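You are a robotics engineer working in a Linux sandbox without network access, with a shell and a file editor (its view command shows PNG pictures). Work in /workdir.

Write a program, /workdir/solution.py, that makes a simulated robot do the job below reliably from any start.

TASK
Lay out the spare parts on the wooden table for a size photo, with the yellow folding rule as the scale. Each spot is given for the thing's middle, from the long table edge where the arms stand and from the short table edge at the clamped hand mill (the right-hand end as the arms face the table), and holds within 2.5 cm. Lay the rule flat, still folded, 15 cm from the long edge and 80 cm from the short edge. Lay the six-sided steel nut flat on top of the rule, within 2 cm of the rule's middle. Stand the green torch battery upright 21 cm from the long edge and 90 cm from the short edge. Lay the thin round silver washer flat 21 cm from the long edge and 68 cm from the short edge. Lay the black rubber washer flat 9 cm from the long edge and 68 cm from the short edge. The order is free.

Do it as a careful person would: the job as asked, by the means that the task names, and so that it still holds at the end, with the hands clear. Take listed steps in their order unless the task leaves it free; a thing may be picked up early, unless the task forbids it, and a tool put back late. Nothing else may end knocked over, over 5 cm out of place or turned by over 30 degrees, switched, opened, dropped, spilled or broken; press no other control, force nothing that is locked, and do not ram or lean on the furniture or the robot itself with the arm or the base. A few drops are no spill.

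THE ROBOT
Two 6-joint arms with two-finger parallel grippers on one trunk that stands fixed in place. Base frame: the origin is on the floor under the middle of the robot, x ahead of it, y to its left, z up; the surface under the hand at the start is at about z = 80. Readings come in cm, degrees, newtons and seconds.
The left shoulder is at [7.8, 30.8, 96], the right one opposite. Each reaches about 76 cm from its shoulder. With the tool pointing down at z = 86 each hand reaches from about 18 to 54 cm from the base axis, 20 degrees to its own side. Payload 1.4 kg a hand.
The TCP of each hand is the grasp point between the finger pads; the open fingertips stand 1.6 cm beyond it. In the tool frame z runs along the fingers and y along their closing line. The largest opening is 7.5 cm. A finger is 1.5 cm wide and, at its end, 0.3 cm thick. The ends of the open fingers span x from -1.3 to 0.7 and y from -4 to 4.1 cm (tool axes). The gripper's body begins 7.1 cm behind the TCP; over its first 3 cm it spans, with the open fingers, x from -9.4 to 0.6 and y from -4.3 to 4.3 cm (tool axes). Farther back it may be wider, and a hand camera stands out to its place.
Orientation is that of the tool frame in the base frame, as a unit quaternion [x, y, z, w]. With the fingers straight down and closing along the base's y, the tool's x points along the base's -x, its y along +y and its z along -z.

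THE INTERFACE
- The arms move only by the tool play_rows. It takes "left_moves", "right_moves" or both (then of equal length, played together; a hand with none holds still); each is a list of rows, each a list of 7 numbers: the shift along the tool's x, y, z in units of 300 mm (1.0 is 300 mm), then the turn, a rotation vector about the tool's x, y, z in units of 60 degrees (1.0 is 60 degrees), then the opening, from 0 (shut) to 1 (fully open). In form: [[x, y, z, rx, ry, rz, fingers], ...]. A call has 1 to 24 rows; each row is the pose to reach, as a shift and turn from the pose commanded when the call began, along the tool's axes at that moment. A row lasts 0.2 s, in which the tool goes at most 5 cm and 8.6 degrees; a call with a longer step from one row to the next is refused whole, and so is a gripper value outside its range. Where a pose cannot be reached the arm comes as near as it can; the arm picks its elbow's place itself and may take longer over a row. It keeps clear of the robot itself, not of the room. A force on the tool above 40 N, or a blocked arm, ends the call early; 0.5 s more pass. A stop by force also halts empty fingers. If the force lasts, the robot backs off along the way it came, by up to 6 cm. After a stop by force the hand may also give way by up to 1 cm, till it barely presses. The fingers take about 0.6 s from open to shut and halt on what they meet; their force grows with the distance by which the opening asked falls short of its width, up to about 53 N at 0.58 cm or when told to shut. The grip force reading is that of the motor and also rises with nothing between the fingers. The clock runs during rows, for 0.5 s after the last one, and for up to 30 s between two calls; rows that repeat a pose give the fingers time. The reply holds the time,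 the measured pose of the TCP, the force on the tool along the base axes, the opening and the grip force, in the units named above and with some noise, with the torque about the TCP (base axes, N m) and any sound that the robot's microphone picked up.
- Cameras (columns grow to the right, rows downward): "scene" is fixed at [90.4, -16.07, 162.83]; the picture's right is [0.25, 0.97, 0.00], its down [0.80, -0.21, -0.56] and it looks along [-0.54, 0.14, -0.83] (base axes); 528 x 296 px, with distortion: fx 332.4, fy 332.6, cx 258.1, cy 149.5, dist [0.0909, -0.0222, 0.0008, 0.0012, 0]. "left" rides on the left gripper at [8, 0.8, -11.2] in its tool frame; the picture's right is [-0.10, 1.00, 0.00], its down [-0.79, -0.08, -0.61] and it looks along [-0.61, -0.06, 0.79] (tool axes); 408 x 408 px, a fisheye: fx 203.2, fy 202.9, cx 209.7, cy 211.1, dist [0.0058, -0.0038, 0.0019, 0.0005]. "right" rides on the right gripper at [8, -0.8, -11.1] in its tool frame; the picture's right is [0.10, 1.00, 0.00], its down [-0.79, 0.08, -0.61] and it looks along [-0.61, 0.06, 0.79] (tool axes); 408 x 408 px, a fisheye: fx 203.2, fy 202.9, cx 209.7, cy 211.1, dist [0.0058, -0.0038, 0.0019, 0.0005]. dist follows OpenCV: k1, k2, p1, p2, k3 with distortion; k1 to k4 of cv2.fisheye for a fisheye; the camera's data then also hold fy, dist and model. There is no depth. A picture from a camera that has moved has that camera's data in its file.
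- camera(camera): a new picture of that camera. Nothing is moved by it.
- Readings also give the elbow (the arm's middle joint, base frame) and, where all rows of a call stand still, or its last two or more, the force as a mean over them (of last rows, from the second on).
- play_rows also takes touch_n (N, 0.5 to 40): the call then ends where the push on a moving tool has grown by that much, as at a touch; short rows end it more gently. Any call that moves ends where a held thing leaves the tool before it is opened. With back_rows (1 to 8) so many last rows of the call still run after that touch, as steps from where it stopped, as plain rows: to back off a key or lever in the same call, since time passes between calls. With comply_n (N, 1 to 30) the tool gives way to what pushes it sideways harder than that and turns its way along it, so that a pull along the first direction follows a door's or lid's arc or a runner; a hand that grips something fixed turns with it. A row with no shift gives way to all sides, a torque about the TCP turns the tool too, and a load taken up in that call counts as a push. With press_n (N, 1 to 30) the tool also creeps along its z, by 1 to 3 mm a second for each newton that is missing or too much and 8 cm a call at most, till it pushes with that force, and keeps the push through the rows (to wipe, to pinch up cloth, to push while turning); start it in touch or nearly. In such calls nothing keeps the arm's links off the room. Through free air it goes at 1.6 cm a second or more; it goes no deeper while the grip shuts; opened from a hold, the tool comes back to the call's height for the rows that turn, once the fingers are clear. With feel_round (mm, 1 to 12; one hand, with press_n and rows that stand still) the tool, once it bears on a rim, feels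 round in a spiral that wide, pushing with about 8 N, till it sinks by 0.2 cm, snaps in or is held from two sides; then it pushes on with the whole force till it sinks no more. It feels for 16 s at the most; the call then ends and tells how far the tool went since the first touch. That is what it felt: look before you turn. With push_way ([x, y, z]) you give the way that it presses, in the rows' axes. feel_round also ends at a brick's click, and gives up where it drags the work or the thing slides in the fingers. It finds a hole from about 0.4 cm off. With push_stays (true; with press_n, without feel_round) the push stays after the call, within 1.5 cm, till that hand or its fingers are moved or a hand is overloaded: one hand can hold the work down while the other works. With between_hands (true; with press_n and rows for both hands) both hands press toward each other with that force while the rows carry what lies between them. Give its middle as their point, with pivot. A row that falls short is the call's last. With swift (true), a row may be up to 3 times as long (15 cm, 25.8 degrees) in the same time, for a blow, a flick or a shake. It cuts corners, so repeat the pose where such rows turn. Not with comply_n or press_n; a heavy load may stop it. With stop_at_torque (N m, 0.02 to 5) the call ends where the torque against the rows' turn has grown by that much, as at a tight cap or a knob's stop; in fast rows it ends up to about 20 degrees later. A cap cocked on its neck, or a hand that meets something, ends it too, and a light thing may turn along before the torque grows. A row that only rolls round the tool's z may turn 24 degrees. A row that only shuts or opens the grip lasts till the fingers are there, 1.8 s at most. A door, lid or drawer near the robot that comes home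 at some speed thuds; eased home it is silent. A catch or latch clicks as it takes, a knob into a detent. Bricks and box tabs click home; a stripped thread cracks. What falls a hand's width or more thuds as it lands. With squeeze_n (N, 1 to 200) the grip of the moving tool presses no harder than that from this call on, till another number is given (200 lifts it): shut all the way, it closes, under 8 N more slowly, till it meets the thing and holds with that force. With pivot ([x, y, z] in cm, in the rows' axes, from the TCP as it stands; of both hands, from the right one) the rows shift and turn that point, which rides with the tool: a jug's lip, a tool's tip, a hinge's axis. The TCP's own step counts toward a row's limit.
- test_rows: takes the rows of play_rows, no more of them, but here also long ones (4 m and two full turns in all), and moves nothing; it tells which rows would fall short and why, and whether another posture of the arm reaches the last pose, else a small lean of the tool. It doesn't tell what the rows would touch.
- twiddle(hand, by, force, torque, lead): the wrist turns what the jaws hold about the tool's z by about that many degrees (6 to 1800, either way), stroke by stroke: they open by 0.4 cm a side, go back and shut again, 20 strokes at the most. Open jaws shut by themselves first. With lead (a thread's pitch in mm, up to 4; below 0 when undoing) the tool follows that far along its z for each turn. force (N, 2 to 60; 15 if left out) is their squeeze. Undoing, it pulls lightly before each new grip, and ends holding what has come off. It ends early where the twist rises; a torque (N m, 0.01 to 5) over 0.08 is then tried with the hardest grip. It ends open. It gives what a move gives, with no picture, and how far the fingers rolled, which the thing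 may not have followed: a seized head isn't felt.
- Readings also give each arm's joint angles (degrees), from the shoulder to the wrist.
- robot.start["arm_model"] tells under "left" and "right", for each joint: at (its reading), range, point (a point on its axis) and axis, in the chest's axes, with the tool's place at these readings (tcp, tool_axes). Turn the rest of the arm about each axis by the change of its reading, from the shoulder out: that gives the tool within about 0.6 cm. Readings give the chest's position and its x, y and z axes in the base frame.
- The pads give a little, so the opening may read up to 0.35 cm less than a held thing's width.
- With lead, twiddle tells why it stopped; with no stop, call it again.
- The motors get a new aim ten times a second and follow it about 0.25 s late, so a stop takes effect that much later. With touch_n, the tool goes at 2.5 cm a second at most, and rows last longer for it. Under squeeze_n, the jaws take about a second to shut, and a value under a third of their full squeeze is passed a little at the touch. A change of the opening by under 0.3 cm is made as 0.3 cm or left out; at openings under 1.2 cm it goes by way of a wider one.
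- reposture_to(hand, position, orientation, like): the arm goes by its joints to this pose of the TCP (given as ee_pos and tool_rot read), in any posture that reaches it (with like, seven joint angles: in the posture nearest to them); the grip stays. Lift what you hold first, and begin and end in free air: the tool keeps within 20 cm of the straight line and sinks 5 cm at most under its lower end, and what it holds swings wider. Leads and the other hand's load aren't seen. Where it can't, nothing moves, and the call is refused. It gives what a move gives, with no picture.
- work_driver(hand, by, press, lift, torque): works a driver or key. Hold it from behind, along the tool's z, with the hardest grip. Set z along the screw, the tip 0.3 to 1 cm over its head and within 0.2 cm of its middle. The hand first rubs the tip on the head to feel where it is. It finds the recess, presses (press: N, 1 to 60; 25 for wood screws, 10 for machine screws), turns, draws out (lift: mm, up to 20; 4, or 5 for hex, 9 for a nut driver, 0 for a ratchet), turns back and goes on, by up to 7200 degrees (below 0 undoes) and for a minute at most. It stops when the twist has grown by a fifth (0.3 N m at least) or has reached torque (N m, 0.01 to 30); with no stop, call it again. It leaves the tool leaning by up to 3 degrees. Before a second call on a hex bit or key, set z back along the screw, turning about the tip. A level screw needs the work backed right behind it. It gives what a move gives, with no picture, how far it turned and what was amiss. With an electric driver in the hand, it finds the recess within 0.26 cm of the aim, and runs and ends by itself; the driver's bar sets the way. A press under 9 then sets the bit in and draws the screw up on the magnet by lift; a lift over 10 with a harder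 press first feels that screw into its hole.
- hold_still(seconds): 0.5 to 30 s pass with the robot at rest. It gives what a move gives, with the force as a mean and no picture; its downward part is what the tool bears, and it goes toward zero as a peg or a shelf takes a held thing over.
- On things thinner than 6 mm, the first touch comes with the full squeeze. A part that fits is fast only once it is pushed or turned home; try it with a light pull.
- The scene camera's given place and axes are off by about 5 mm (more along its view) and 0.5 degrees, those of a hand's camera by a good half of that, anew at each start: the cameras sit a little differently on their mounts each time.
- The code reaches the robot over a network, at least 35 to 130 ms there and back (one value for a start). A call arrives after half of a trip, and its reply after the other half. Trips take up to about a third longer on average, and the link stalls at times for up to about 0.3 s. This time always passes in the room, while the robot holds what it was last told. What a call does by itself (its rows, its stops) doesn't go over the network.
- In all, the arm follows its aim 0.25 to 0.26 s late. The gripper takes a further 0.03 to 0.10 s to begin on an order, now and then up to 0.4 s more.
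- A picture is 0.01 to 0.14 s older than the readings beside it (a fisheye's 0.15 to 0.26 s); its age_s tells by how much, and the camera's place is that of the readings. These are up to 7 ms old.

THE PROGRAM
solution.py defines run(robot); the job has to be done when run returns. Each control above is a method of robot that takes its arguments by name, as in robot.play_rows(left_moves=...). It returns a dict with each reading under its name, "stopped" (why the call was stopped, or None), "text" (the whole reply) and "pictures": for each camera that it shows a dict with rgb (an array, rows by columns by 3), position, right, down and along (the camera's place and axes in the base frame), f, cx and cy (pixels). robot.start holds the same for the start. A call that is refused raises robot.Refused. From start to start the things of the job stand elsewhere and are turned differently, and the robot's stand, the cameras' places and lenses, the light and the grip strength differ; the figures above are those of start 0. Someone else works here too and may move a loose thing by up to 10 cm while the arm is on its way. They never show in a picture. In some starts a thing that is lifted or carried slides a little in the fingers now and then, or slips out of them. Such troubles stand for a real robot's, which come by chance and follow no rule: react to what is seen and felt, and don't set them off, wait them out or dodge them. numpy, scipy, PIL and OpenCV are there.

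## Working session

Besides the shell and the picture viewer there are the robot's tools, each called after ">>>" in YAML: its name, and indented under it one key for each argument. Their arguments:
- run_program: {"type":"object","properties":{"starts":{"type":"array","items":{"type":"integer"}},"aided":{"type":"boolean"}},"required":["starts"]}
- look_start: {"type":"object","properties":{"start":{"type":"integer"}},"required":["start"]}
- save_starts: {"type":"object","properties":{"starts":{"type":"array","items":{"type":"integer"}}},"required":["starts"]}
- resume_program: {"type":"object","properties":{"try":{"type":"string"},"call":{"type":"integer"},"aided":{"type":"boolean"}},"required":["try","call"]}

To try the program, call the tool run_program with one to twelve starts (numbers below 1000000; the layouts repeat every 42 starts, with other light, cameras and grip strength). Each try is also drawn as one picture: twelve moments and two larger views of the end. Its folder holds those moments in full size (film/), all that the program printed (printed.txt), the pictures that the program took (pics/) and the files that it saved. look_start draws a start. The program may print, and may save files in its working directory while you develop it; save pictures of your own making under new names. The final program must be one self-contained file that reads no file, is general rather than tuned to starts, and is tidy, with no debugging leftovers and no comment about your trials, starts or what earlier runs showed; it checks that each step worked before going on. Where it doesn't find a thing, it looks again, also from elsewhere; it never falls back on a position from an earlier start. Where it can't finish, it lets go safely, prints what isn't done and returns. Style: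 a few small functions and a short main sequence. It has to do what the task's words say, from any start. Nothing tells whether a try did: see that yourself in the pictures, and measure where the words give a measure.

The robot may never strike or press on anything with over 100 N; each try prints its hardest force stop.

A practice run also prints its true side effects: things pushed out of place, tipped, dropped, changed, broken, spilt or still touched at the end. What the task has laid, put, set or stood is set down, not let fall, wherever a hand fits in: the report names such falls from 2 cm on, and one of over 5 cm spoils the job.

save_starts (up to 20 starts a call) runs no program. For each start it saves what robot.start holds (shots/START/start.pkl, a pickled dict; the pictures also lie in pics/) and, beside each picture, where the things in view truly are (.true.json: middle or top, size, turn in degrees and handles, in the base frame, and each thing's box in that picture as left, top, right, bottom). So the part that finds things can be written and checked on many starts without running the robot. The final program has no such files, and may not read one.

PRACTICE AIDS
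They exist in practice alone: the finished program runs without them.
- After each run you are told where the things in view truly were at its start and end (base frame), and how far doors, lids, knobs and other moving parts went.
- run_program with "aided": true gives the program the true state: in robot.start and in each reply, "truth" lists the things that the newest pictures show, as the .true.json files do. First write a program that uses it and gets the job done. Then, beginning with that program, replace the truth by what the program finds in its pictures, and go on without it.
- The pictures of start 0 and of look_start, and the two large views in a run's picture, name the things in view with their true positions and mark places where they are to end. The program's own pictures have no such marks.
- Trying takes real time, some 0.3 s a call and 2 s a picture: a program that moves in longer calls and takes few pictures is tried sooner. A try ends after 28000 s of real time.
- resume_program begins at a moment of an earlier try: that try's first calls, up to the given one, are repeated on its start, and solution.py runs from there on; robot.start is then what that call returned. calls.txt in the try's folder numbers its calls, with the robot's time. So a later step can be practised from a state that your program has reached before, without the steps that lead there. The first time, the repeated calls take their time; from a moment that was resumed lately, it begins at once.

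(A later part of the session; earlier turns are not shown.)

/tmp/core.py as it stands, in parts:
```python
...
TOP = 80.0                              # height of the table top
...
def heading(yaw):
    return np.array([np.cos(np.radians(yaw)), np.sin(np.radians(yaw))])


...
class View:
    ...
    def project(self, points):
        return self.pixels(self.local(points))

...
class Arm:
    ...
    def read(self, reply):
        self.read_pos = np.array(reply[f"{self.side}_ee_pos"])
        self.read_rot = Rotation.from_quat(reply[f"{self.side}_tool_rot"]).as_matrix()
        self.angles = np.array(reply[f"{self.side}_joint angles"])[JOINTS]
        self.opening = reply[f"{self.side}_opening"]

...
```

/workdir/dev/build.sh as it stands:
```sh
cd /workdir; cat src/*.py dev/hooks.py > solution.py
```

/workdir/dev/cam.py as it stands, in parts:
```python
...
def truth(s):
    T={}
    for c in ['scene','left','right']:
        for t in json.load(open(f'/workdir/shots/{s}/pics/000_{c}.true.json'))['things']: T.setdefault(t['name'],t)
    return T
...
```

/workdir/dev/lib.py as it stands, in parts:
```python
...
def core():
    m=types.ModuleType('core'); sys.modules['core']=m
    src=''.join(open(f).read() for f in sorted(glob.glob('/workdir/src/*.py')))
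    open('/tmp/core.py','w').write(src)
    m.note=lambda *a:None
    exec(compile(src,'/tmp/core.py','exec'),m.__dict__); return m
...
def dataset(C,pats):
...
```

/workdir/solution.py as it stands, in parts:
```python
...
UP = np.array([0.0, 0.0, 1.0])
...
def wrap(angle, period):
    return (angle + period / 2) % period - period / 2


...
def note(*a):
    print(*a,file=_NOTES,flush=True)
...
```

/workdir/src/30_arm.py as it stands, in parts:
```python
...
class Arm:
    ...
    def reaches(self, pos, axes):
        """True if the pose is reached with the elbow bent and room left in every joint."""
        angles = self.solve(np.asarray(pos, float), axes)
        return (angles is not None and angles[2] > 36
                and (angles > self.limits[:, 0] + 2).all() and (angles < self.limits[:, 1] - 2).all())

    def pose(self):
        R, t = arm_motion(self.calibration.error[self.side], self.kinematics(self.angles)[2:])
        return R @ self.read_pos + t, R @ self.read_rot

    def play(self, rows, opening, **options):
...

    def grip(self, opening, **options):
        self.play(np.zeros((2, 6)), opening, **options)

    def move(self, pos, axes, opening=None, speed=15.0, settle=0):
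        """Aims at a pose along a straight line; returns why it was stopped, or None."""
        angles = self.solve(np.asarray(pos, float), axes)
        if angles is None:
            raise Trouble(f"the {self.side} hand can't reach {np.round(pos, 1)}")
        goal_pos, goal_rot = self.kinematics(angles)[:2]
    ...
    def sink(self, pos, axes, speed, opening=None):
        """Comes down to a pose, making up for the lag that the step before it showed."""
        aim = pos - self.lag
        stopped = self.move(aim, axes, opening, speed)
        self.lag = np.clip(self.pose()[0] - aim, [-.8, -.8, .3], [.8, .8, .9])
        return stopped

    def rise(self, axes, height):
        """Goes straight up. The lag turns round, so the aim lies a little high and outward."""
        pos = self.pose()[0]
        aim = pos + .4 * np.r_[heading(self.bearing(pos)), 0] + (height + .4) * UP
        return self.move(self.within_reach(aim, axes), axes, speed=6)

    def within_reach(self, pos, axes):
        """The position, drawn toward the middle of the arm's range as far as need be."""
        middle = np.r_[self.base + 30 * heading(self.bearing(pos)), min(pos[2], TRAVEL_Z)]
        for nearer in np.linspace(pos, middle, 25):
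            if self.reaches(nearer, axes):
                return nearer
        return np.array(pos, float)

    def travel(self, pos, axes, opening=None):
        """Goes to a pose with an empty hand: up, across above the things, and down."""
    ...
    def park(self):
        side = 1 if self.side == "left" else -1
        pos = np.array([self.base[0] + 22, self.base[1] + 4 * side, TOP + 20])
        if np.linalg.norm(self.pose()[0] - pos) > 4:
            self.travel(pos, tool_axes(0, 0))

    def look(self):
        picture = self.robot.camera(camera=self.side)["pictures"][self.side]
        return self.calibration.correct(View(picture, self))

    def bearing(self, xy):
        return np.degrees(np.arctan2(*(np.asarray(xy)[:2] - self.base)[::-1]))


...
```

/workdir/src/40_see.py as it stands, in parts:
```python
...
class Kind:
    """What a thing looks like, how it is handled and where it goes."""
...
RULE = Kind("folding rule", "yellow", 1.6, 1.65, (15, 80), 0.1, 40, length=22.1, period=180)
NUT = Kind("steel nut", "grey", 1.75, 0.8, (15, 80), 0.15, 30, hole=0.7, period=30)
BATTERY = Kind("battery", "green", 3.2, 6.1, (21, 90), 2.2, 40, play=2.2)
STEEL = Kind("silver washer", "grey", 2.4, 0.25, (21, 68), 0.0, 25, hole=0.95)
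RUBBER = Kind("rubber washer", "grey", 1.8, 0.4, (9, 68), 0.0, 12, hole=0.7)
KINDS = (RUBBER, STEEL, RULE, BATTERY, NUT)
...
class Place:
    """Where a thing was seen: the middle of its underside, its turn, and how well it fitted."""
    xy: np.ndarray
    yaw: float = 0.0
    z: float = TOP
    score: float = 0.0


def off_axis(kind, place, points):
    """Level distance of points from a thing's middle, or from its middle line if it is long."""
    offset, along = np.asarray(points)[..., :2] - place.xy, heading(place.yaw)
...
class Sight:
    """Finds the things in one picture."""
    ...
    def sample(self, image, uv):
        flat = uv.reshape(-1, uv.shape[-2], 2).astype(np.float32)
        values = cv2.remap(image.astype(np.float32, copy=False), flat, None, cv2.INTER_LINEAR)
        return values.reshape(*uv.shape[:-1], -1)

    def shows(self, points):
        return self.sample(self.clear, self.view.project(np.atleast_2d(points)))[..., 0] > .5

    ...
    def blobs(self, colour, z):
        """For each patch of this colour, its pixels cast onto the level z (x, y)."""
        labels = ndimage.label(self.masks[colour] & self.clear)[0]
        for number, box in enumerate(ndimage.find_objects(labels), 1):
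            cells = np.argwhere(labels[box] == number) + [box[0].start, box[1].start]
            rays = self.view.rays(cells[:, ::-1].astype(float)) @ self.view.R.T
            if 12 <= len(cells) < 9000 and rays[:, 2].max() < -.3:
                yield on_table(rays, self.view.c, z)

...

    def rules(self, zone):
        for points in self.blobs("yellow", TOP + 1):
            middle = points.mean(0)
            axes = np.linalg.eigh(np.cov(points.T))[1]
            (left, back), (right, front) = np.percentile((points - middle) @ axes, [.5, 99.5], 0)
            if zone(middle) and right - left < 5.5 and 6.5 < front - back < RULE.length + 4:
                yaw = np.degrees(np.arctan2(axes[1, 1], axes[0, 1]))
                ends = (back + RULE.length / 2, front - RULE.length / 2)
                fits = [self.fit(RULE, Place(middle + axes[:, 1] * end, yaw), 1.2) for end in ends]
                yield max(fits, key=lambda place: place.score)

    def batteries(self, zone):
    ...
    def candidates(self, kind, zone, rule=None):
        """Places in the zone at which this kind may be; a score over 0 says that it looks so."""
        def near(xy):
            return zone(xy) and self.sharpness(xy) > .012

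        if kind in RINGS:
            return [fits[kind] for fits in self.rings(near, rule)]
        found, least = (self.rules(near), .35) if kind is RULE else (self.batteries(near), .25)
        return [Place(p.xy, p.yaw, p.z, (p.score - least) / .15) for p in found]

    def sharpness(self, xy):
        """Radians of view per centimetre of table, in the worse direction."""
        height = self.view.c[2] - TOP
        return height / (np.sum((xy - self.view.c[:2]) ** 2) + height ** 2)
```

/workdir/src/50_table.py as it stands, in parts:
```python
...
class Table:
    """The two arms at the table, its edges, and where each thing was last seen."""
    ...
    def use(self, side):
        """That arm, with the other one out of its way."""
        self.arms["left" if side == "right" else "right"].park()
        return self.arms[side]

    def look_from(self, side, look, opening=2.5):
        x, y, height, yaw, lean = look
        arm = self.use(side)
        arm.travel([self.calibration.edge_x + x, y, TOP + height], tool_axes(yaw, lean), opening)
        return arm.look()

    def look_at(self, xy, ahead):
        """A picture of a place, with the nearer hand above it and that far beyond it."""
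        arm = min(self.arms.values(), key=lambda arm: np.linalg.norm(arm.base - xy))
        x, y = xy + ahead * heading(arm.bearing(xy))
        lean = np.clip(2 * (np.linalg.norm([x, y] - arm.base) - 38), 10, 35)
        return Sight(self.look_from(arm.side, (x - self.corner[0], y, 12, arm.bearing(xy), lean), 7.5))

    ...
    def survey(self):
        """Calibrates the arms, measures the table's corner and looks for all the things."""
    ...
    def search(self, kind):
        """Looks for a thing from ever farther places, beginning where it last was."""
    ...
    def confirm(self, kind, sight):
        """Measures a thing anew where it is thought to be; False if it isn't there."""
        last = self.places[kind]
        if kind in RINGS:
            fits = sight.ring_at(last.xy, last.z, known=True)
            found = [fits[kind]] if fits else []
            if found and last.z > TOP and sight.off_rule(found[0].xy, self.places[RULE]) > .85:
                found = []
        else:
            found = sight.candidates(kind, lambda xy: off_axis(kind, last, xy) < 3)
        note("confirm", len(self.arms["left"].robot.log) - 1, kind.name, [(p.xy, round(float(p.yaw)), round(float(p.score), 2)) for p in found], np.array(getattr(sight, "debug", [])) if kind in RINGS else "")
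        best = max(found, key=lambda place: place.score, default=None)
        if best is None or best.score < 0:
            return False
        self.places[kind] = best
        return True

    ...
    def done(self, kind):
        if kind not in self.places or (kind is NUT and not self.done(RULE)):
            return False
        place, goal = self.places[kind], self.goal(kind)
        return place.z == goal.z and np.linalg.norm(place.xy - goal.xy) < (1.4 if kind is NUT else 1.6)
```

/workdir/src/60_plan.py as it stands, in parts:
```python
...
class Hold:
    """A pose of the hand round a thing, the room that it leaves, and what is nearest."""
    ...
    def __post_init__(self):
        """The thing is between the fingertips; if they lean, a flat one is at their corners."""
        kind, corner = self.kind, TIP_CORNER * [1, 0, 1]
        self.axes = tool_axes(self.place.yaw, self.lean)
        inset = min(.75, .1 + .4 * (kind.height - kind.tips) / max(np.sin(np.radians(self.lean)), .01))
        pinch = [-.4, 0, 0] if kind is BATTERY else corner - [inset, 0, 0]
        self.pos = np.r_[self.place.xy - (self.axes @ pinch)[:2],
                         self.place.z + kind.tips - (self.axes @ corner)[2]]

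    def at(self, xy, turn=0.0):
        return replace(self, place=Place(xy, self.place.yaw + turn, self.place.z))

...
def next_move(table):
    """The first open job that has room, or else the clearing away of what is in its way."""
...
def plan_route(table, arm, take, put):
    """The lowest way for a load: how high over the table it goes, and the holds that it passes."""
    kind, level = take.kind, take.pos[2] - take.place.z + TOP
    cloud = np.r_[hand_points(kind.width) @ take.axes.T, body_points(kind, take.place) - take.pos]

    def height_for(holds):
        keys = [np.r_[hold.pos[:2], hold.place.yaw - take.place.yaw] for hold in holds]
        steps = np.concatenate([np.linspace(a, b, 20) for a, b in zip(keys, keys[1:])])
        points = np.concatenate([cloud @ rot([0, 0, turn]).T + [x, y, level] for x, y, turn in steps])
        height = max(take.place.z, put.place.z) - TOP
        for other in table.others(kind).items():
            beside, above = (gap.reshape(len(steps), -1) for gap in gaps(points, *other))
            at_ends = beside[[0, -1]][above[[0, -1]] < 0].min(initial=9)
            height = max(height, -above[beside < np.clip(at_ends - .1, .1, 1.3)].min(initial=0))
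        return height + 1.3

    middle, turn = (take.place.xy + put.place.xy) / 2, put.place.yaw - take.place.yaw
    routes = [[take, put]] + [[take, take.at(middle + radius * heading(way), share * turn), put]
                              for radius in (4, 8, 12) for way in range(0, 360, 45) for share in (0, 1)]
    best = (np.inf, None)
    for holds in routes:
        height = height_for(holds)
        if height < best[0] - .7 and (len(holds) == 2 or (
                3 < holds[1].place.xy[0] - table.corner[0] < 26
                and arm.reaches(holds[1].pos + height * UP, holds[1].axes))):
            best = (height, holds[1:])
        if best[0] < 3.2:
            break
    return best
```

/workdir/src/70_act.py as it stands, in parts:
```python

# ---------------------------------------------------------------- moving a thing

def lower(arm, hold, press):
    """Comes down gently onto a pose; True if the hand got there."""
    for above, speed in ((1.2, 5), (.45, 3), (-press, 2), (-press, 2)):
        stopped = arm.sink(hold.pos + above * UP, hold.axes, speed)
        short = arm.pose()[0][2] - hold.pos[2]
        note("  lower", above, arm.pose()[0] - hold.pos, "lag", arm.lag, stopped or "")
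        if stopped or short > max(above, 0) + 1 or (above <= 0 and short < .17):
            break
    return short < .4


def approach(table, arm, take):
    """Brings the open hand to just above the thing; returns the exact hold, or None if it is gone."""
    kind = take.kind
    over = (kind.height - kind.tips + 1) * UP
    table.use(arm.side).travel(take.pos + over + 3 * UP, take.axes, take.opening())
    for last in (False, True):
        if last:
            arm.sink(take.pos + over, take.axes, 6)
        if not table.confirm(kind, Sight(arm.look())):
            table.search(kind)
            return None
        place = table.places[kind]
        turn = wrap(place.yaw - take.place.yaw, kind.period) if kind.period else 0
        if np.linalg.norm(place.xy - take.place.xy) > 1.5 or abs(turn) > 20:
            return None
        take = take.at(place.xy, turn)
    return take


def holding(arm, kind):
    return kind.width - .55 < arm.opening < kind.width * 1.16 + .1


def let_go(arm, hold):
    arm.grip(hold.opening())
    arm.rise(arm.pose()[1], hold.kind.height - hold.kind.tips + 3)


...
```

```bash
cd /workdir && grep OFF runs/011_start2/notes.txt; grep EXP runs/011_start2/notes.txt | python -c "
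import sys,collections
R=[l.split() for l in sys.stdin]
T={}
for r in R: T[(float(r[1]),float(r[2]),float(r[3]),float(r[4]))]=r
print('lean inset | (sq,press): dz F real open3 tilt')
for lean in (0,8,16,24,32):
  for ins in (-.3,0,.25,.5,.8):
    print(lean,ins,end=' | ')
    for p in (.3,1.0):
      for sq in (8,15,25):
        r=T.get((lean,ins,sq,p))
        if r: print(f'{float(r[6]):+.2f} {float(r[12]):+.1f} {float(r[16]):.2f} t{r[19]:2s}' if r[-1]=='OK' else f'{float(r[6]):+.2f} {float(r[12]):+.1f} FAIL{\"g\" if float(r[14])<1.8 else \"l\"}   ',end=' | ')
    print()
import numpy as np
for p in (.3,1.): print(p,np.percentile([float(r[8]) for r in R if float(r[4])==p],[5,50,95]))
"
```

```text
OFF 16 [-0.21  0.1 ]
OFF 0 [-0.23  0.04]
OFF 8 [-0.33  0.07]
OFF 24 [-0.34  0.06]
OFF 32 [-0.3   0.03]
lean inset | (sq,press): dz F real open3 tilt
0 -0.3 | +0.03 -0.5 2.24 t1  | +0.06 -0.4 2.21 t1  | +0.04 -0.5 2.18 t2  | +0.02 -1.4 FAILg    | -0.02 -0.5 2.21 t2  | +0.01 -0.5 2.18 t2  | 
0 0 | +0.02 -0.1 2.24 t1  | +0.06 -0.1 2.21 t0  | +0.05 -0.1 2.18 t1  | -0.01 -0.1 2.24 t2  | -0.01 -0.1 FAILl    | +0.00 -0.1 2.18 t2  | 
0 0.25 | +0.06 +0.0 2.24 t2  | +0.06 +0.1 2.21 t1  | +0.07 -0.1 2.18 t1  | +0.01 +0.1 2.21 t2  | +0.00 +0.0 2.21 t2  | -0.04 +0.1 2.18 t2  | 
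0 0.5 | +0.03 +0.4 2.24 t1  | +0.05 +0.1 2.21 t2  | +0.07 +0.4 2.18 t1  | -0.03 +0.3 2.24 t2  | +0.02 +0.2 2.21 t2  | +0.01 +0.4 2.18 t1  | 
0 0.8 | +0.03 +0.6 2.24 t1  | +0.05 +0.7 2.21 t1  | +0.01 +0.4 2.18 t2  | +0.01 +0.6 2.24 t1  | +0.00 +0.6 2.21 t2  | -0.01 +0.4 2.18 t2  | 
8 -0.3 | +0.01 -0.5 2.24 t2  | +0.03 -0.4 2.21 t2  | +0.03 -0.5 2.18 t2  | -0.01 -0.4 2.24 t1  | -0.04 -0.4 2.21 t1  | -0.03 -0.5 2.18 t2  | 
8 0 | +0.02 -0.1 2.21 t1  | +0.04 -0.1 2.21 t3  | +0.01 -0.1 2.18 t2  | -0.05 -0.3 2.24 t2  | -0.01 -0.3 2.21 t2  | -0.01 -0.2 2.18 t3  | 
8 0.25 | +0.04 +0.1 2.24 t2  | +0.04 +0.0 2.21 t2  | +0.07 +0.2 2.18 t2  | -0.05 +0.2 2.21 t2  | -0.01 +0.0 2.21 t2  | -0.01 +0.1 2.18 t2  | 
8 0.5 | +0.06 +0.3 2.24 t2  | +0.03 +0.5 2.21 t1  | +0.04 +0.4 2.18 t5  | -0.04 +0.2 2.24 t3  | -0.01 +0.2 2.21 t3  | -0.02 +0.3 2.18 t2  | 
8 0.8 | +0.05 +0.7 2.21 t1  | +0.03 +0.5 FAILl    | +0.04 +0.6 FAILl    | +0.00 +0.6 FAILl    | -0.03 +0.6 2.18 t3  | -0.03 +0.5 2.18 t3  | 
16 -0.3 | +0.03 -0.5 2.24 t1  | +0.02 -0.4 2.21 t3  | +0.03 -0.5 2.18 t3  | -0.04 -1.6 FAILg    | -0.05 -0.5 2.21 t2  | -0.04 -0.5 2.18 t2  | 
16 0 | +0.02 -0.1 2.24 t2  | +0.01 -0.2 2.21 t2  | +0.00 -0.2 2.18 t3  | -0.03 -0.1 2.24 t3  | -0.04 -0.3 2.21 t3  | -0.05 -0.2 2.18 t1  | 
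16 0.25 | +0.03 +0.0 2.24 t2  | +0.03 +0.1 2.18 t2  | +0.03 +0.1 2.18 t2  | -0.05 -0.1 2.24 t3  | -0.04 +0.0 2.21 t2  | -0.06 +0.1 2.18 t3  | 
16 0.5 | +0.05 +0.3 2.21 t1  | -0.01 +0.2 2.18 t2  | -0.00 +0.4 2.18 t1  | -0.06 +0.4 FAILl    | -0.03 +0.3 2.21 t2  | -0.05 +0.2 2.18 t2  | 
16 0.8 | +0.05 +0.6 FAILl    | +0.02 +0.7 FAILl    | +0.04 +0.5 FAILl    | -0.06 +0.4 FAILl    | -0.03 +0.5 2.21 t3  | -0.02 +0.5 2.18 t3  | 
24 -0.3 | +0.03 -0.4 2.24 t2  | +0.02 -0.4 2.21 t2  | +0.02 -0.4 2.18 t2  | -0.07 -0.4 FAILl    | -0.07 -0.5 2.21 t4  | -0.07 -0.6 2.18 t3  | 
24 0 | +0.02 -0.2 2.21 t2  | +0.01 -0.1 2.21 t2  | +0.01 -0.1 2.18 t3  | -0.04 -0.1 2.21 t3  | -0.06 -0.2 2.21 t2  | -0.04 -0.1 2.18 t3  | 
24 0.25 | +0.02 +0.0 FAILl    | +0.03 +0.3 FAILl    | +0.03 +0.0 2.18 t3  | -0.05 -0.0 2.21 t2  | -0.04 +0.1 2.21 t3  | -0.05 +0.1 2.18 t3  | 
24 0.5 | +0.01 +0.1 2.24 t2  | +0.02 +0.8 FAILg    | +0.04 +0.2 FAILl    | -0.07 +0.2 2.21 t3  | -0.06 +0.2 2.21 t4  | -0.05 +0.2 2.18 t3  | 
24 0.8 | +0.01 +0.5 FAILg    | +0.00 +1.2 FAILg    | +0.02 +0.9 FAILg    | -0.05 +0.2 2.21 t3  | -0.06 +0.3 FAILg    | -0.06 +0.2 FAILg    | 
32 -0.3 | +0.03 -0.3 2.21 t2  | +0.01 -0.4 2.21 t2  | +0.01 -0.4 2.18 t2  | -0.06 -0.3 2.21 t3  | -0.06 -0.4 2.21 t3  | -0.06 -1.8 FAILg    | 
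32 0 | +0.01 -0.2 2.24 t2  | +0.03 -0.1 1.94 t0  | -0.01 -0.2 2.18 t2  | -0.07 -0.2 2.21 t4  | -0.04 -0.5 2.21 t3  | -0.08 -0.3 2.21 t3  | 
32 0.25 | -0.00 -0.0 2.24 t2  | +0.05 +0.1 FAILl    | +0.02 +0.1 2.18 t2  | -0.09 -0.0 2.24 t3  | -0.07 -0.1 2.21 t3  | -0.06 -0.0 2.18 t4  | 
32 0.5 | +0.05 +0.2 FAILl    | +0.04 +0.0 2.21 t2  | +0.02 +0.1 FAILl    | -0.07 +0.3 2.24 t3  | -0.07 +0.2 2.21 t3  | -0.05 +0.2 2.18 t3  | 
32 0.8 | +0.01 +1.1 FAILg    | +0.05 +1.0 FAILg    | +0.01 +1.1 FAILg    | -0.06 +1.1 FAILg    | -0.10 +1.4 FAILg    | -0.07 +1.3 FAILg    | 
0.3 [2.64 4.6  6.56]
1.0 [ 7.77 10.   14.03]
```

```bash
cd /workdir && python - <<'EOF'
import re
p='src/40_see.py'; s=open(p).read()
s=s.replace('''    score: float = 0.0


def off_axis''','''    score: float = 0.0
    spread: float = 0.0     # how far the rule's legs have fanned out


def off_axis''')
s=s.replace('''    def rules(self, zone):
''','''    def spread(self, rule):
        """By how much the yellow is wider than a folded rule would look at this place."""
        along, across = (np.r_[heading(rule.yaw + turn), 0] for turn in (0, 90))
        offsets, excess = np.arange(-6, 6, .05), []
        for middle in np.r_[rule.xy, TOP + RULE.height / 2] + np.arange(-10, 10.1)[:, None] * along:
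            line = middle + offsets[:, None] * across
            yellow = offsets[self.sample(self.masks["yellow"], self.view.project(line))[:, 0] > .5]
            if len(yellow) and self.sharpness(middle[:2]) > .02 and self.shows(line[80:160]).all():
                ray = self.view.c - middle
                excess.append(np.ptp(yellow) - RULE.width - RULE.height * abs(ray @ across) / ray[2])
        return np.sort(np.r_[0, 0, 0, excess])[-3]

    def rules(self, zone):
''')
open(p,'w').write(s)
EOF
cd dev && cat > t_fold.py <<'EOF'
from lib import *
C=core(); out=[]
for v in dataset(C,sys.argv[1:]):
    t=v.truth.get('folding rule')
    if not t or t['centre'][2]>80.4 or v.call<27: continue
    legs=[abs(v.known[n]['now']) for n in v.known if 'rule leg' in n]
    s=C.Sight(v); xy=np.array(t['centre'][:2])
    if s.sharpness(xy)<.03 or not s.shows(np.r_[xy,81])[0]: continue
    c=s.candidates(C.RULE,lambda p:np.linalg.norm(p-xy)<12)
    if not c: print(v.run,v.call,'none',max(legs),round(s.sharpness(xy),3)); continue
    p=max(c,key=lambda p:p.score); sp=s.spread(p)
    out.append((max(legs),sp))
    if max(legs)>1 or sp>.3: print(v.run,v.call,'legs',legs,'spread %.2f score %.2f'%(sp,p.score),p.xy-xy,'sharp',round(s.sharpness(xy),3))
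o=np.array(out); print(len(o),np.percentile(o[o[:,0]<1,1],[50,90,99,100]))
EOF
python t_fold.py 009 008
```

```text
008_start12 79 legs [0.0, 0.0, 0.0, 0.0] spread 0.31 score 1.92 [ 0.33 -0.39] sharp 0.039
008_start16 111 legs [1.7, 0.0, 0.3, 0.0] spread 0.36 score 1.70 [-0.35  0.32] sharp 0.045
008_start16 114 legs [1.7, 0.0, 0.3, 0.0] spread 0.64 score 0.59 [0.13 1.03] sharp 0.059
008_start16 116 legs [1.7, 0.0, 0.3, 0.0] spread 0.68 score 1.29 [-0.15  0.54] sharp 0.037
008_start16 130 legs [1.7, 0.0, 0.3, 0.0] spread 0.30 score 1.65 [-0.19 -0.51] sharp 0.044
008_start16 144 none 28.0 0.042
008_start16 147 legs [28.0, 1.1, 0.1, 0.1] spread 5.03 score 1.78 [-0.27 -0.45] sharp 0.046
008_start16 149 none 28.0 0.036
008_start16 163 none 28.0 0.03
008_start16 169 none 28.0 0.042
008_start2 66 legs [0.0, 0.0, 0.0, 0.0] spread 0.32 score 1.94 [-0.29  0.34] sharp 0.04
008_start2 112 legs [1.4, 0.0, 0.8, 0.0] spread 0.50 score 1.17 [0.39 0.65] sharp 0.039
008_start2 116 legs [1.4, 0.0, 0.8, 0.0] spread 0.73 score 1.16 [0.1  0.25] sharp 0.043
008_start2 129 legs [2.0, 0.3, 1.6, 0.0] spread 0.92 score 1.31 [0.2  0.71] sharp 0.04
008_start2 134 legs [2.0, 0.3, 1.6, 0.0] spread 1.06 score 0.73 [0.69 0.48] sharp 0.034
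008_start2 137 legs [2.0, 0.3, 1.6, 0.0] spread 0.00 score 0.91 [0.2 0.2] sharp 0.031
008_start2 141 legs [2.0, 0.3, 1.6, 0.0] spread 1.19 score 1.25 [-0.01  0.57] sharp 0.043
008_start2 154 legs [1.3, 0.5, 2.3, 0.1] spread 0.55 score 0.60 [0.2  0.67] sharp 0.041
008_start2 159 legs [1.3, 0.5, 2.3, 0.1] spread 0.97 score 0.64 [0.62 0.53] sharp 0.034
008_start2 162 legs [1.3, 0.5, 2.3, 0.1] spread 0.00 score 0.80 [0.4  0.16] sharp 0.03
008_start2 166 legs [1.3, 0.5, 2.3, 0.1] spread 1.18 score 1.17 [0.29 0.87] sharp 0.041
008_start2 179 legs [1.4, 0.4, 2.4, 0.0] spread 1.21 score 1.40 [0.33 1.06] sharp 0.042
008_start2 183 legs [1.4, 0.4, 2.4, 0.0] spread 0.80 score 1.34 [0.38 0.42] sharp 0.04
008_start22 65 legs [0.0, 0.0, 0.0, 0.0] spread 0.31 score 1.78 [-0.19  0.18] sharp 0.045
008_start26 98 legs [0.0, 0.0, 0.0, 0.0] spread 0.42 score 2.12 [-0.04 -0.11] sharp 0.031
008_start31 117 legs [0.3, 0.0, 0.2, 0.0] spread 0.32 score 2.24 [ 0.04 -0.23] sharp 0.032
009_start1 50 legs [0.0, 0.0, 0.0, 0.0] spread 0.41 score 1.85 [ 0.13 -0.22] sharp 0.041
009_start1 52 legs [0.0, 0.0, 0.0, 0.0] spread 2.62 score 2.06 [ 0.11 -0.17] sharp 0.043
009_start1 110 legs [0.2, 0.0, 0.2, 0.0] spread 0.43 score 1.90 [ 0.05 -0.2 ] sharp 0.043
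009_start1 129 legs [0.2, 0.0, 0.2, 0.0] spread 0.38 score 2.06 [ 0.45 -0.03] sharp 0.032
009_start11 72 legs [0.0, 0.0, 0.0, 0.0] spread 0.35 score 2.08 [ 0.29 -0.61] sharp 0.038
009_start11 74 legs [0.0, 0.0, 0.0, 0.0] spread 0.31 score 2.24 [ 0.55 -0.7 ] sharp 0.039
009_start11 81 none 6.4 0.038
009_start11 87 none 6.8 0.037
009_start11 91 legs [0.0, 2.9, 0.0, 6.8] spread 1.92 score 0.92 [ 0.81 -1.05] sharp 0.042
009_start11 93 legs [0.0, 2.9, 0.0, 6.8] spread 2.52 score 0.93 [-0.11 -1.07] sharp 0.037
009_start11 105 none 6.8 0.031
009_start11 111 legs [0.0, 2.9, 0.0, 6.8] spread 2.39 score 1.44 [ 0.99 -0.79] sharp 0.031
009_start11 124 none 6.8 0.04
009_start11 131 none 7.5 0.041
009_start11 138 legs [0.0, 2.7, 0.2, 7.5] spread 1.89 score 0.57 [ 0.51 -1.16] sharp 0.043
009_start11 141 legs [0.0, 2.7, 0.2, 7.5] spread 2.12 score 1.43 [ 0.61 -0.9 ] sharp 0.033
009_start16 50 legs [0.0, 0.0, 0.0, 0.0] spread 2.95 score 2.01 [-0.26 -0.38] sharp 0.043
009_start16 103 legs [0.1, 0.0, 0.1, 0.0] spread 0.33 score 1.49 [-0.29  0.32] sharp 0.044
009_start22 79 legs [0.0, 0.0, 0.0, 0.0] spread 2.86 score 1.82 [-0.21  0.27] sharp 0.042
009_start22 117 legs [0.1, 0.1, 0.1, 0.1] spread 0.45 score 0.98 [0.25 0.36] sharp 0.034
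009_start22 119 legs [0.1, 0.1, 0.1, 0.1] spread 0.68 score 0.02 [ 0.6  -1.76] sharp 0.035
009_start3 116 legs [0.0, 0.0, 0.0, 0.0] spread 3.21 score 2.39 [-0.14 -0.09] sharp 0.041
009_start3 131 legs [0.0, 0.0, 0.0, 0.0] spread 3.10 score 2.39 [ 0.13 -0.08] sharp 0.039
009_start3 170 legs [0.1, 4.5, 0.3, 1.3] spread 1.60 score 1.31 [ 0.08 -0.84] sharp 0.042
009_start3 175 legs [0.1, 4.5, 0.3, 1.3] spread 0.16 score 1.30 [ 0.67 -0.45] sharp 0.032
009_start3 178 legs [0.1, 4.5, 0.3, 1.3] spread 0.34 score 1.06 [-0.09 -0.81] sharp 0.034
009_start5 71 legs [0.0, 0.0, 0.0, 0.0] spread 3.20 score 2.07 [-0.11  0.21] sharp 0.043
009_start5 73 legs [0.0, 0.0, 0.0, 0.0] spread 0.34 score 2.22 [-0.11  0.24] sharp 0.048
009_start9 71 legs [0.0, 0.0, 0.0, 0.0] spread 0.39 score 2.23 [-0.28 -0.06] sharp 0.044
009_start9 73 legs [0.0, 0.0, 0.0, 0.0] spread 0.38 score 2.42 [-0.3  -0.01] sharp 0.047
009_start9 124 legs [3.5, 0.2, 1.5, 0.1] spread 0.77 score 0.90 [-0.11  0.27] sharp 0.038
009_start9 128 legs [3.5, 0.2, 1.5, 0.1] spread 1.22 score 1.04 [-0.27  0.06] sharp 0.055
009_start9 130 legs [3.5, 0.2, 1.5, 0.1] spread 0.76 score 1.81 [-0.2   0.13] sharp 0.039
009_start9 135 legs [3.5, 0.2, 1.5, 0.1] spread 1.74 score 1.35 [0.16 0.71] sharp 0.031
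009_start9 138 legs [3.5, 0.2, 1.5, 0.1] spread 0.00 score 0.71 [-0.09 -0.25] sharp 0.036
009_start9 140 legs [3.5, 0.2, 1.5, 0.1] spread 0.98 score 1.38 [0.35 0.43] sharp 0.052
129 [0.2  0.41 3.2  3.21]
```

```bash
cd /workdir && python - <<'EOF'
p='src/40_see.py'; s=open(p).read()
a=s.index('    def spread(self, rule):'); b=s.index('    def rules(self, zone):')
s=s[:a]+'''    def spread(self, rule):
        """By how much the yellow is wider than a folded rule would look at this place."""
        along, across = (np.r_[heading(rule.yaw + turn), 0] for turn in (0, 90))
        middles = np.r_[rule.xy, TOP + RULE.height / 2] + np.arange(-10, 10, .2)[:, None] * along
        offsets = np.arange(-6, 6, .05)
        uv = self.view.project(middles[:, None] + offsets[:, None] * across)
        labels = ndimage.label(self.sample(self.masks["yellow"], uv)[..., 0] > .5)[0]
        yellow = np.isin(labels, labels[:, abs(offsets) < .3]) & (labels > 0)
        clear = (self.sample(self.clear, uv)[:, abs(offsets) < 2, 0] > .5).all(1)
        rays = self.view.c - middles
        folded = RULE.width + RULE.height * abs(rays @ across) / rays[:, 2]
        excess = [np.ptp(offsets[row]) - width for row, width, middle, shown
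                  in zip(yellow, folded, middles, clear)
                  if shown and row.any() and self.sharpness(middle[:2]) > .02]
        return np.sort(np.r_[np.zeros(12), excess])[-12]

'''+s[b:]
s=s.replace("12 <= len(cells) < 9000","12 <= len(cells) < 30000").replace("right - left < 5.5 and","right - left < 8 and")
open(p,'w').write(s)
EOF
cd dev; sed -i 's/sp>.3/sp>.42/' t_fold.py; python t_fold.py 009 008 | grep -v "008_start2 "
```

```text
008_start16 111 legs [1.7, 0.0, 0.3, 0.0] spread 0.36 score 1.70 [-0.35  0.32] sharp 0.045
008_start16 114 legs [1.7, 0.0, 0.3, 0.0] spread 0.59 score 0.59 [0.13 1.03] sharp 0.059
008_start16 116 legs [1.7, 0.0, 0.3, 0.0] spread 0.68 score 1.29 [-0.15  0.54] sharp 0.037
008_start16 130 legs [1.7, 0.0, 0.3, 0.0] spread 0.30 score 1.65 [-0.19 -0.51] sharp 0.044
008_start16 144 none 28.0 0.042
008_start16 147 legs [28.0, 1.1, 0.1, 0.1] spread 0.13 score 1.78 [-0.27 -0.45] sharp 0.046
008_start16 149 none 28.0 0.036
008_start16 163 none 28.0 0.03
008_start16 169 none 28.0 0.042
008_start26 98 legs [0.0, 0.0, 0.0, 0.0] spread 0.47 score 2.12 [-0.04 -0.11] sharp 0.031
009_start1 50 legs [0.0, 0.0, 0.0, 0.0] spread 0.46 score 1.85 [ 0.13 -0.22] sharp 0.041
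009_start11 81 legs [0.0, 1.1, 0.1, 6.4] spread 2.15 score 1.69 [ 0.52 -1.58] sharp 0.038
009_start11 87 legs [0.0, 2.9, 0.0, 6.8] spread 3.12 score 0.76 [ 0.38 -2.45] sharp 0.037
009_start11 91 legs [0.0, 2.9, 0.0, 6.8] spread 1.92 score 0.92 [ 0.81 -1.05] sharp 0.042
009_start11 93 legs [0.0, 2.9, 0.0, 6.8] spread 2.42 score 0.93 [-0.11 -1.07] sharp 0.037
009_start11 105 legs [0.0, 2.9, 0.0, 6.8] spread 1.91 score 1.70 [ 0.96 -1.31] sharp 0.031
009_start11 111 legs [0.0, 2.9, 0.0, 6.8] spread 2.49 score 1.44 [ 0.99 -0.79] sharp 0.031
009_start11 124 legs [0.0, 2.9, 0.0, 6.8] spread 2.57 score 1.63 [-0.17 -1.32] sharp 0.04
009_start11 131 legs [0.0, 2.7, 0.2, 7.5] spread 2.87 score 1.56 [-0.12 -1.59] sharp 0.041
009_start11 138 legs [0.0, 2.7, 0.2, 7.5] spread 1.89 score 0.57 [ 0.51 -1.16] sharp 0.043
009_start11 141 legs [0.0, 2.7, 0.2, 7.5] spread 2.12 score 1.43 [ 0.61 -0.9 ] sharp 0.033
009_start22 117 legs [0.1, 0.1, 0.1, 0.1] spread 0.45 score 0.98 [0.25 0.36] sharp 0.034
009_start22 119 legs [0.1, 0.1, 0.1, 0.1] spread 0.58 score 0.02 [ 0.6  -1.76] sharp 0.035
009_start3 170 legs [0.1, 4.5, 0.3, 1.3] spread 1.60 score 1.31 [ 0.08 -0.84] sharp 0.042
009_start3 175 legs [0.1, 4.5, 0.3, 1.3] spread 0.06 score 1.30 [ 0.67 -0.45] sharp 0.032
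009_start3 178 legs [0.1, 4.5, 0.3, 1.3] spread 0.39 score 1.06 [-0.09 -0.81] sharp 0.034
009_start9 124 legs [3.5, 0.2, 1.5, 0.1] spread 0.77 score 0.90 [-0.11  0.27] sharp 0.038
009_start9 128 legs [3.5, 0.2, 1.5, 0.1] spread 1.17 score 1.04 [-0.27  0.06] sharp 0.055
009_start9 130 legs [3.5, 0.2, 1.5, 0.1] spread 0.81 score 1.81 [-0.2   0.13] sharp 0.039
009_start9 135 legs [3.5, 0.2, 1.5, 0.1] spread 1.74 score 1.35 [0.16 0.71] sharp 0.031
009_start9 138 legs [3.5, 0.2, 1.5, 0.1] spread 0.00 score 0.71 [-0.09 -0.25] sharp 0.036
009_start9 140 legs [3.5, 0.2, 1.5, 0.1] spread 0.98 score 1.38 [0.35 0.43] sharp 0.052
134 [0.21 0.35 0.48 0.58]
```

```bash
cd /workdir && python - <<'EOF'
def sub(p,*pairs):
    s=open(p).read()
    for a,b in pairs:
        assert s.count(a)==1,(p,a,s.count(a))
        s=s.replace(a,b)
    open(p,'w').write(s)
sub('src/40_see.py',
 ('NUT = Kind("steel nut", "grey", 1.75, 0.8, (15, 80), 0.15, 30,','NUT = Kind("steel nut", "grey", 1.75, 0.8, (15, 80), 0.25, 30,'),
 ('(21, 68), 0.0, 25, hole','(21, 68), 0.0, 18, hole'),
 ('''        """By how much the yellow is wider than a folded rule would look at this place."""''',
  '''        """By how much the yellow is wider than a folded rule would look here; 0 if hardly."""'''),
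 ('''        return np.sort(np.r_[np.zeros(12), excess])[-12]
''','''        return np.sort(excess)[-12] if np.sum(np.array(excess) > .7) >= 12 else 0.0
'''),
 ('''                yield max(fits, key=lambda place: place.score)
''','''                best = max(fits, key=lambda place: place.score)
                yield replace(best, spread=self.spread(best))
'''),
 ('''[Place(p.xy, p.yaw, p.z, (p.score - least) / .15) for p in found]''','''[replace(place, score=(place.score - least) / .15) for place in found]'''))
sub('src/60_plan.py',
 ('''        inset = min(.75, .1 + .4 * (kind.height - kind.tips) / max(np.sin(np.radians(self.lean)), .01))
''','''        slope = max(np.sin(np.radians(self.lean)), .01)
        inset = np.clip(.25 * (kind.height - kind.tips) / slope - .2, 0, .55)
'''),
 ('''        return height + 1.3
''','''        return max(height + 1.5, 2.4 * (kind is RULE))    # a rule that slides mustn't be dragged
'''),
 ('if best[0] < 3.2:','if best[0] < 3.4:'))
sub('src/30_arm.py',
 ('''    def grip(self, opening, **options):
        self.play(np.zeros((2, 6)), opening, **options)
''','''    def grip(self, opening, **options):
        self.play(np.zeros((2, 6)), opening, **options)

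    def ease(self):
        """Aims at where the hand is, so that it neither presses nor sinks any farther."""
        shift, self.aim_pos = self.aim_rot.T @ (self.read_pos - self.aim_pos), self.read_pos
        self.play([np.r_[shift / 30, 0, 0, 0]], None)
'''),
 ('''    def rise(self, axes, height):
        """Goes straight up. The lag turns round, so the aim lies a little high and outward."""
        pos = self.pose()[0]
        aim = pos + .4 * np.r_[heading(self.bearing(pos)), 0] + (height + .4) * UP
''','''    def rise(self, z):
        """Goes straight up. The lag turns round, so the aim lies a little high and outward."""
        pos, axes = self.pose()
        aim = np.r_[pos[:2] + .4 * heading(self.bearing(pos)), max(z + .4, pos[2])]
'''))
sub('src/50_table.py',
 ('''        arm = min(self.arms.values(), key=lambda arm: np.linalg.norm(arm.base - xy))
        x, y = xy''','''        arm = self.nearest_arm(xy)
        x, y = xy'''),
 ('''    def look_from(self''','''    def nearest_arm(self, xy):
        return min(self.arms.values(), key=lambda arm: np.linalg.norm(arm.base - xy))

    def look_from(self'''),
 ('''round(float(p.score), 2)) for p in found]''','''round(float(p.score), 2), round(float(p.spread), 2)) for p in found]'''))
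open('src/70_act.py','w').write('''
# ---------------------------------------------------------------- moving a thing

def lower(arm, hold, last):
    """Comes down gently till it is so far above a pose, or presses on; True if it got there."""
    clear = max(last, 0)
    for above, speed in ((clear + 1.2, 5), (clear + .45, 3), (last, 2), (last, 2)):
        stopped = arm.sink(hold.pos + above * UP, hold.axes, speed)
        short = arm.pose()[0][2] - hold.pos[2]
        note("  lower", above, arm.pose()[0] - hold.pos, "lag", arm.lag, stopped or "")
        if stopped or short > max(above, 0) + 1 or short < last + .17:
            break
    return short < clear + .4


def approach(table, arm, take):
    """Brings the open hand to just above the thing; returns the exact hold, or None if it is gone."""
    kind = take.kind
    over = (kind.height - kind.tips + 1) * UP
    opening = take.opening() + 2 * table.places[kind].spread
    table.use(arm.side).travel(take.pos + over + 3 * UP, take.axes, opening)
    for last in (False, True):
        if last:
            arm.sink(take.pos + over, take.axes, 6)
        if not table.confirm(kind, Sight(arm.look())):
            table.search(kind)
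            return None
        place = table.places[kind]
        turn = wrap(place.yaw - take.place.yaw, kind.period) if kind.period else 0
        if np.linalg.norm(place.xy - take.place.xy) > 1.5 + place.spread or abs(turn) > 20:
            return None
        take = take.at(place.xy, turn)
    return take


def holding(arm, kind):
    return arm.fingers == 0 and kind.width - .55 < arm.opening < kind.width * 1.16 + .1


def pinch(arm, hold):
    """Comes down and grips. Returns how far the hand is off the hold, in its own axes."""
    kind = hold.kind
    if lower(arm, hold, 0 if kind.tips else -.5):
        if kind.tips:
            arm.ease()
        arm.grip(0, squeeze_n=kind.squeeze)
    offset = hold.axes.T @ (arm.pose()[0] - hold.pos) * [1, 0, 1]
    note("  gripped", arm.opening, arm.pose()[0] - hold.pos)
    return offset


def let_go(arm, hold, opening):
    arm.ease()
    arm.grip(opening)
    arm.rise(hold.pos[2] + hold.kind.height - hold.kind.tips + 3)


def carry(table, arm, take, put):
    """Lifts the thing and takes it low over the table to above a hold; False if it didn't arrive."""
    height, holds = plan_route(table, arm, take, put)
    stopped = arm.rise(take.pos[2] + TOP + height - take.place.z)
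    note("  lifted", height, len(holds), arm.opening, stopped or "")
    for hold in holds:
        if stopped or not holding(arm, take.kind):
            return False
        aim = hold.pos + (TOP + height - hold.place.z) * UP
        stopped = arm.move(arm.within_reach(aim, hold.axes), hold.axes, speed=10)
        note("  carried", arm.opening, arm.pose()[0] - aim, stopped or "")
    return not stopped and holding(arm, take.kind)


def transfer(table, arm, take, put):
    """One attempt to move a thing. Ends with an empty hand and the thing located."""
    kind = take.kind
    note("TRANSFER", len(table.arms["left"].robot.log), kind.name, arm.side, "take", take.place.xy, round(take.place.yaw), "lean", take.lean, round(take.room, 1), "put", put.place.xy, round(put.place.yaw), round(put.room, 1))
    take = approach(table, arm, take)
    if take is None:
        return
    offset = pinch(arm, take)
    arrived = holding(arm, kind) and carry(table, arm, take, put)
    if arrived and put.place.z > TOP:
        arrived = table.confirm(RULE, Sight(arm.look()))
        put = put.at(table.places[RULE].xy)
    if not arrived and holding(arm, kind):
        put = take
        carry(table, arm, take.at(take.place.xy + (arm.pose()[0] - take.pos)[:2]), put)
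    if holding(arm, kind):
        table.places[kind] = put.place
        put.pos += put.axes @ offset
        lower(arm, put, .2 if put.place.z > TOP else 0)
    else:
        table.places[kind].xy = arm.pose()[0][:2]
    let_go(arm, put, kind.width + kind.play if holding(arm, kind) else take.opening())
    sight = Sight(arm.look())
    for other in (RULE, NUT) if kind is NUT and put.place.z > TOP else (kind,):
        if not table.confirm(other, sight):
            table.search(other)


def square_up(table):
    """If the rule lies at its spot with its legs fanned out, pinches them together."""
    for _ in range(3):
        rule = table.places[RULE]
        if not (rule.spread and table.done(RULE)):
            return
        note("SQUARE", len(table.arms["left"].robot.log), rule)
        arm = table.use(table.nearest_arm(rule.xy).side)
        yaw = wrap(rule.yaw, 180)
        holds = (Hold(RULE, Place(rule.xy - 4.5 * heading(yaw), yaw), lean) for lean in range(0, 44, 4))
        hold = next((hold for hold in holds if arm.reaches(hold.pos + 3 * UP, hold.axes)), None)
        if hold is None:
            return
        arm.travel(hold.pos + 4 * UP, hold.axes, 7.5)
        pinch(arm, hold)
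        let_go(arm, hold, RULE.width + RULE.play)
        if not table.confirm(RULE, Sight(arm.look())):
            table.search(RULE)


def inspect(table):
    """Measures all the things once more, with the hand well above them."""
    unseen = list(KINDS)
    while unseen:
        kind = unseen.pop(0)
        sight = table.look_at(table.places[kind].xy, 5)
        if not table.confirm(kind, sight):
            table.search(kind)
        unseen = [other for other in unseen if sight.sharpness(table.places[other].xy) < .03
                  or not table.confirm(other, sight)]


def lay_out(table):
    """Moves things till an inspection finds them all in place."""
    for _ in range(25):
        square_up(table)
        move = next_move(table)
        if move is None:
            inspect(table)
            move = next_move(table)
        if move is None:
            return
        transfer(table, *move)


def run(robot):
    table = Table(robot)
    try:
        table.survey()
        lay_out(table)
    except (Trouble, robot.Refused) as trouble:
        print("Stopped:", trouble)
    for arm in table.arms.values():
        arm.park()
    missing = [kind.name for kind in KINDS if not table.done(kind)]
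    print("Not in place: " + ", ".join(missing) if missing else "All five things are in place.")
''')
EOF
sh dev/build.sh; python -c "import ast;ast.parse(open('/workdir/solution.py').read())"
```

```text
(no output)
```

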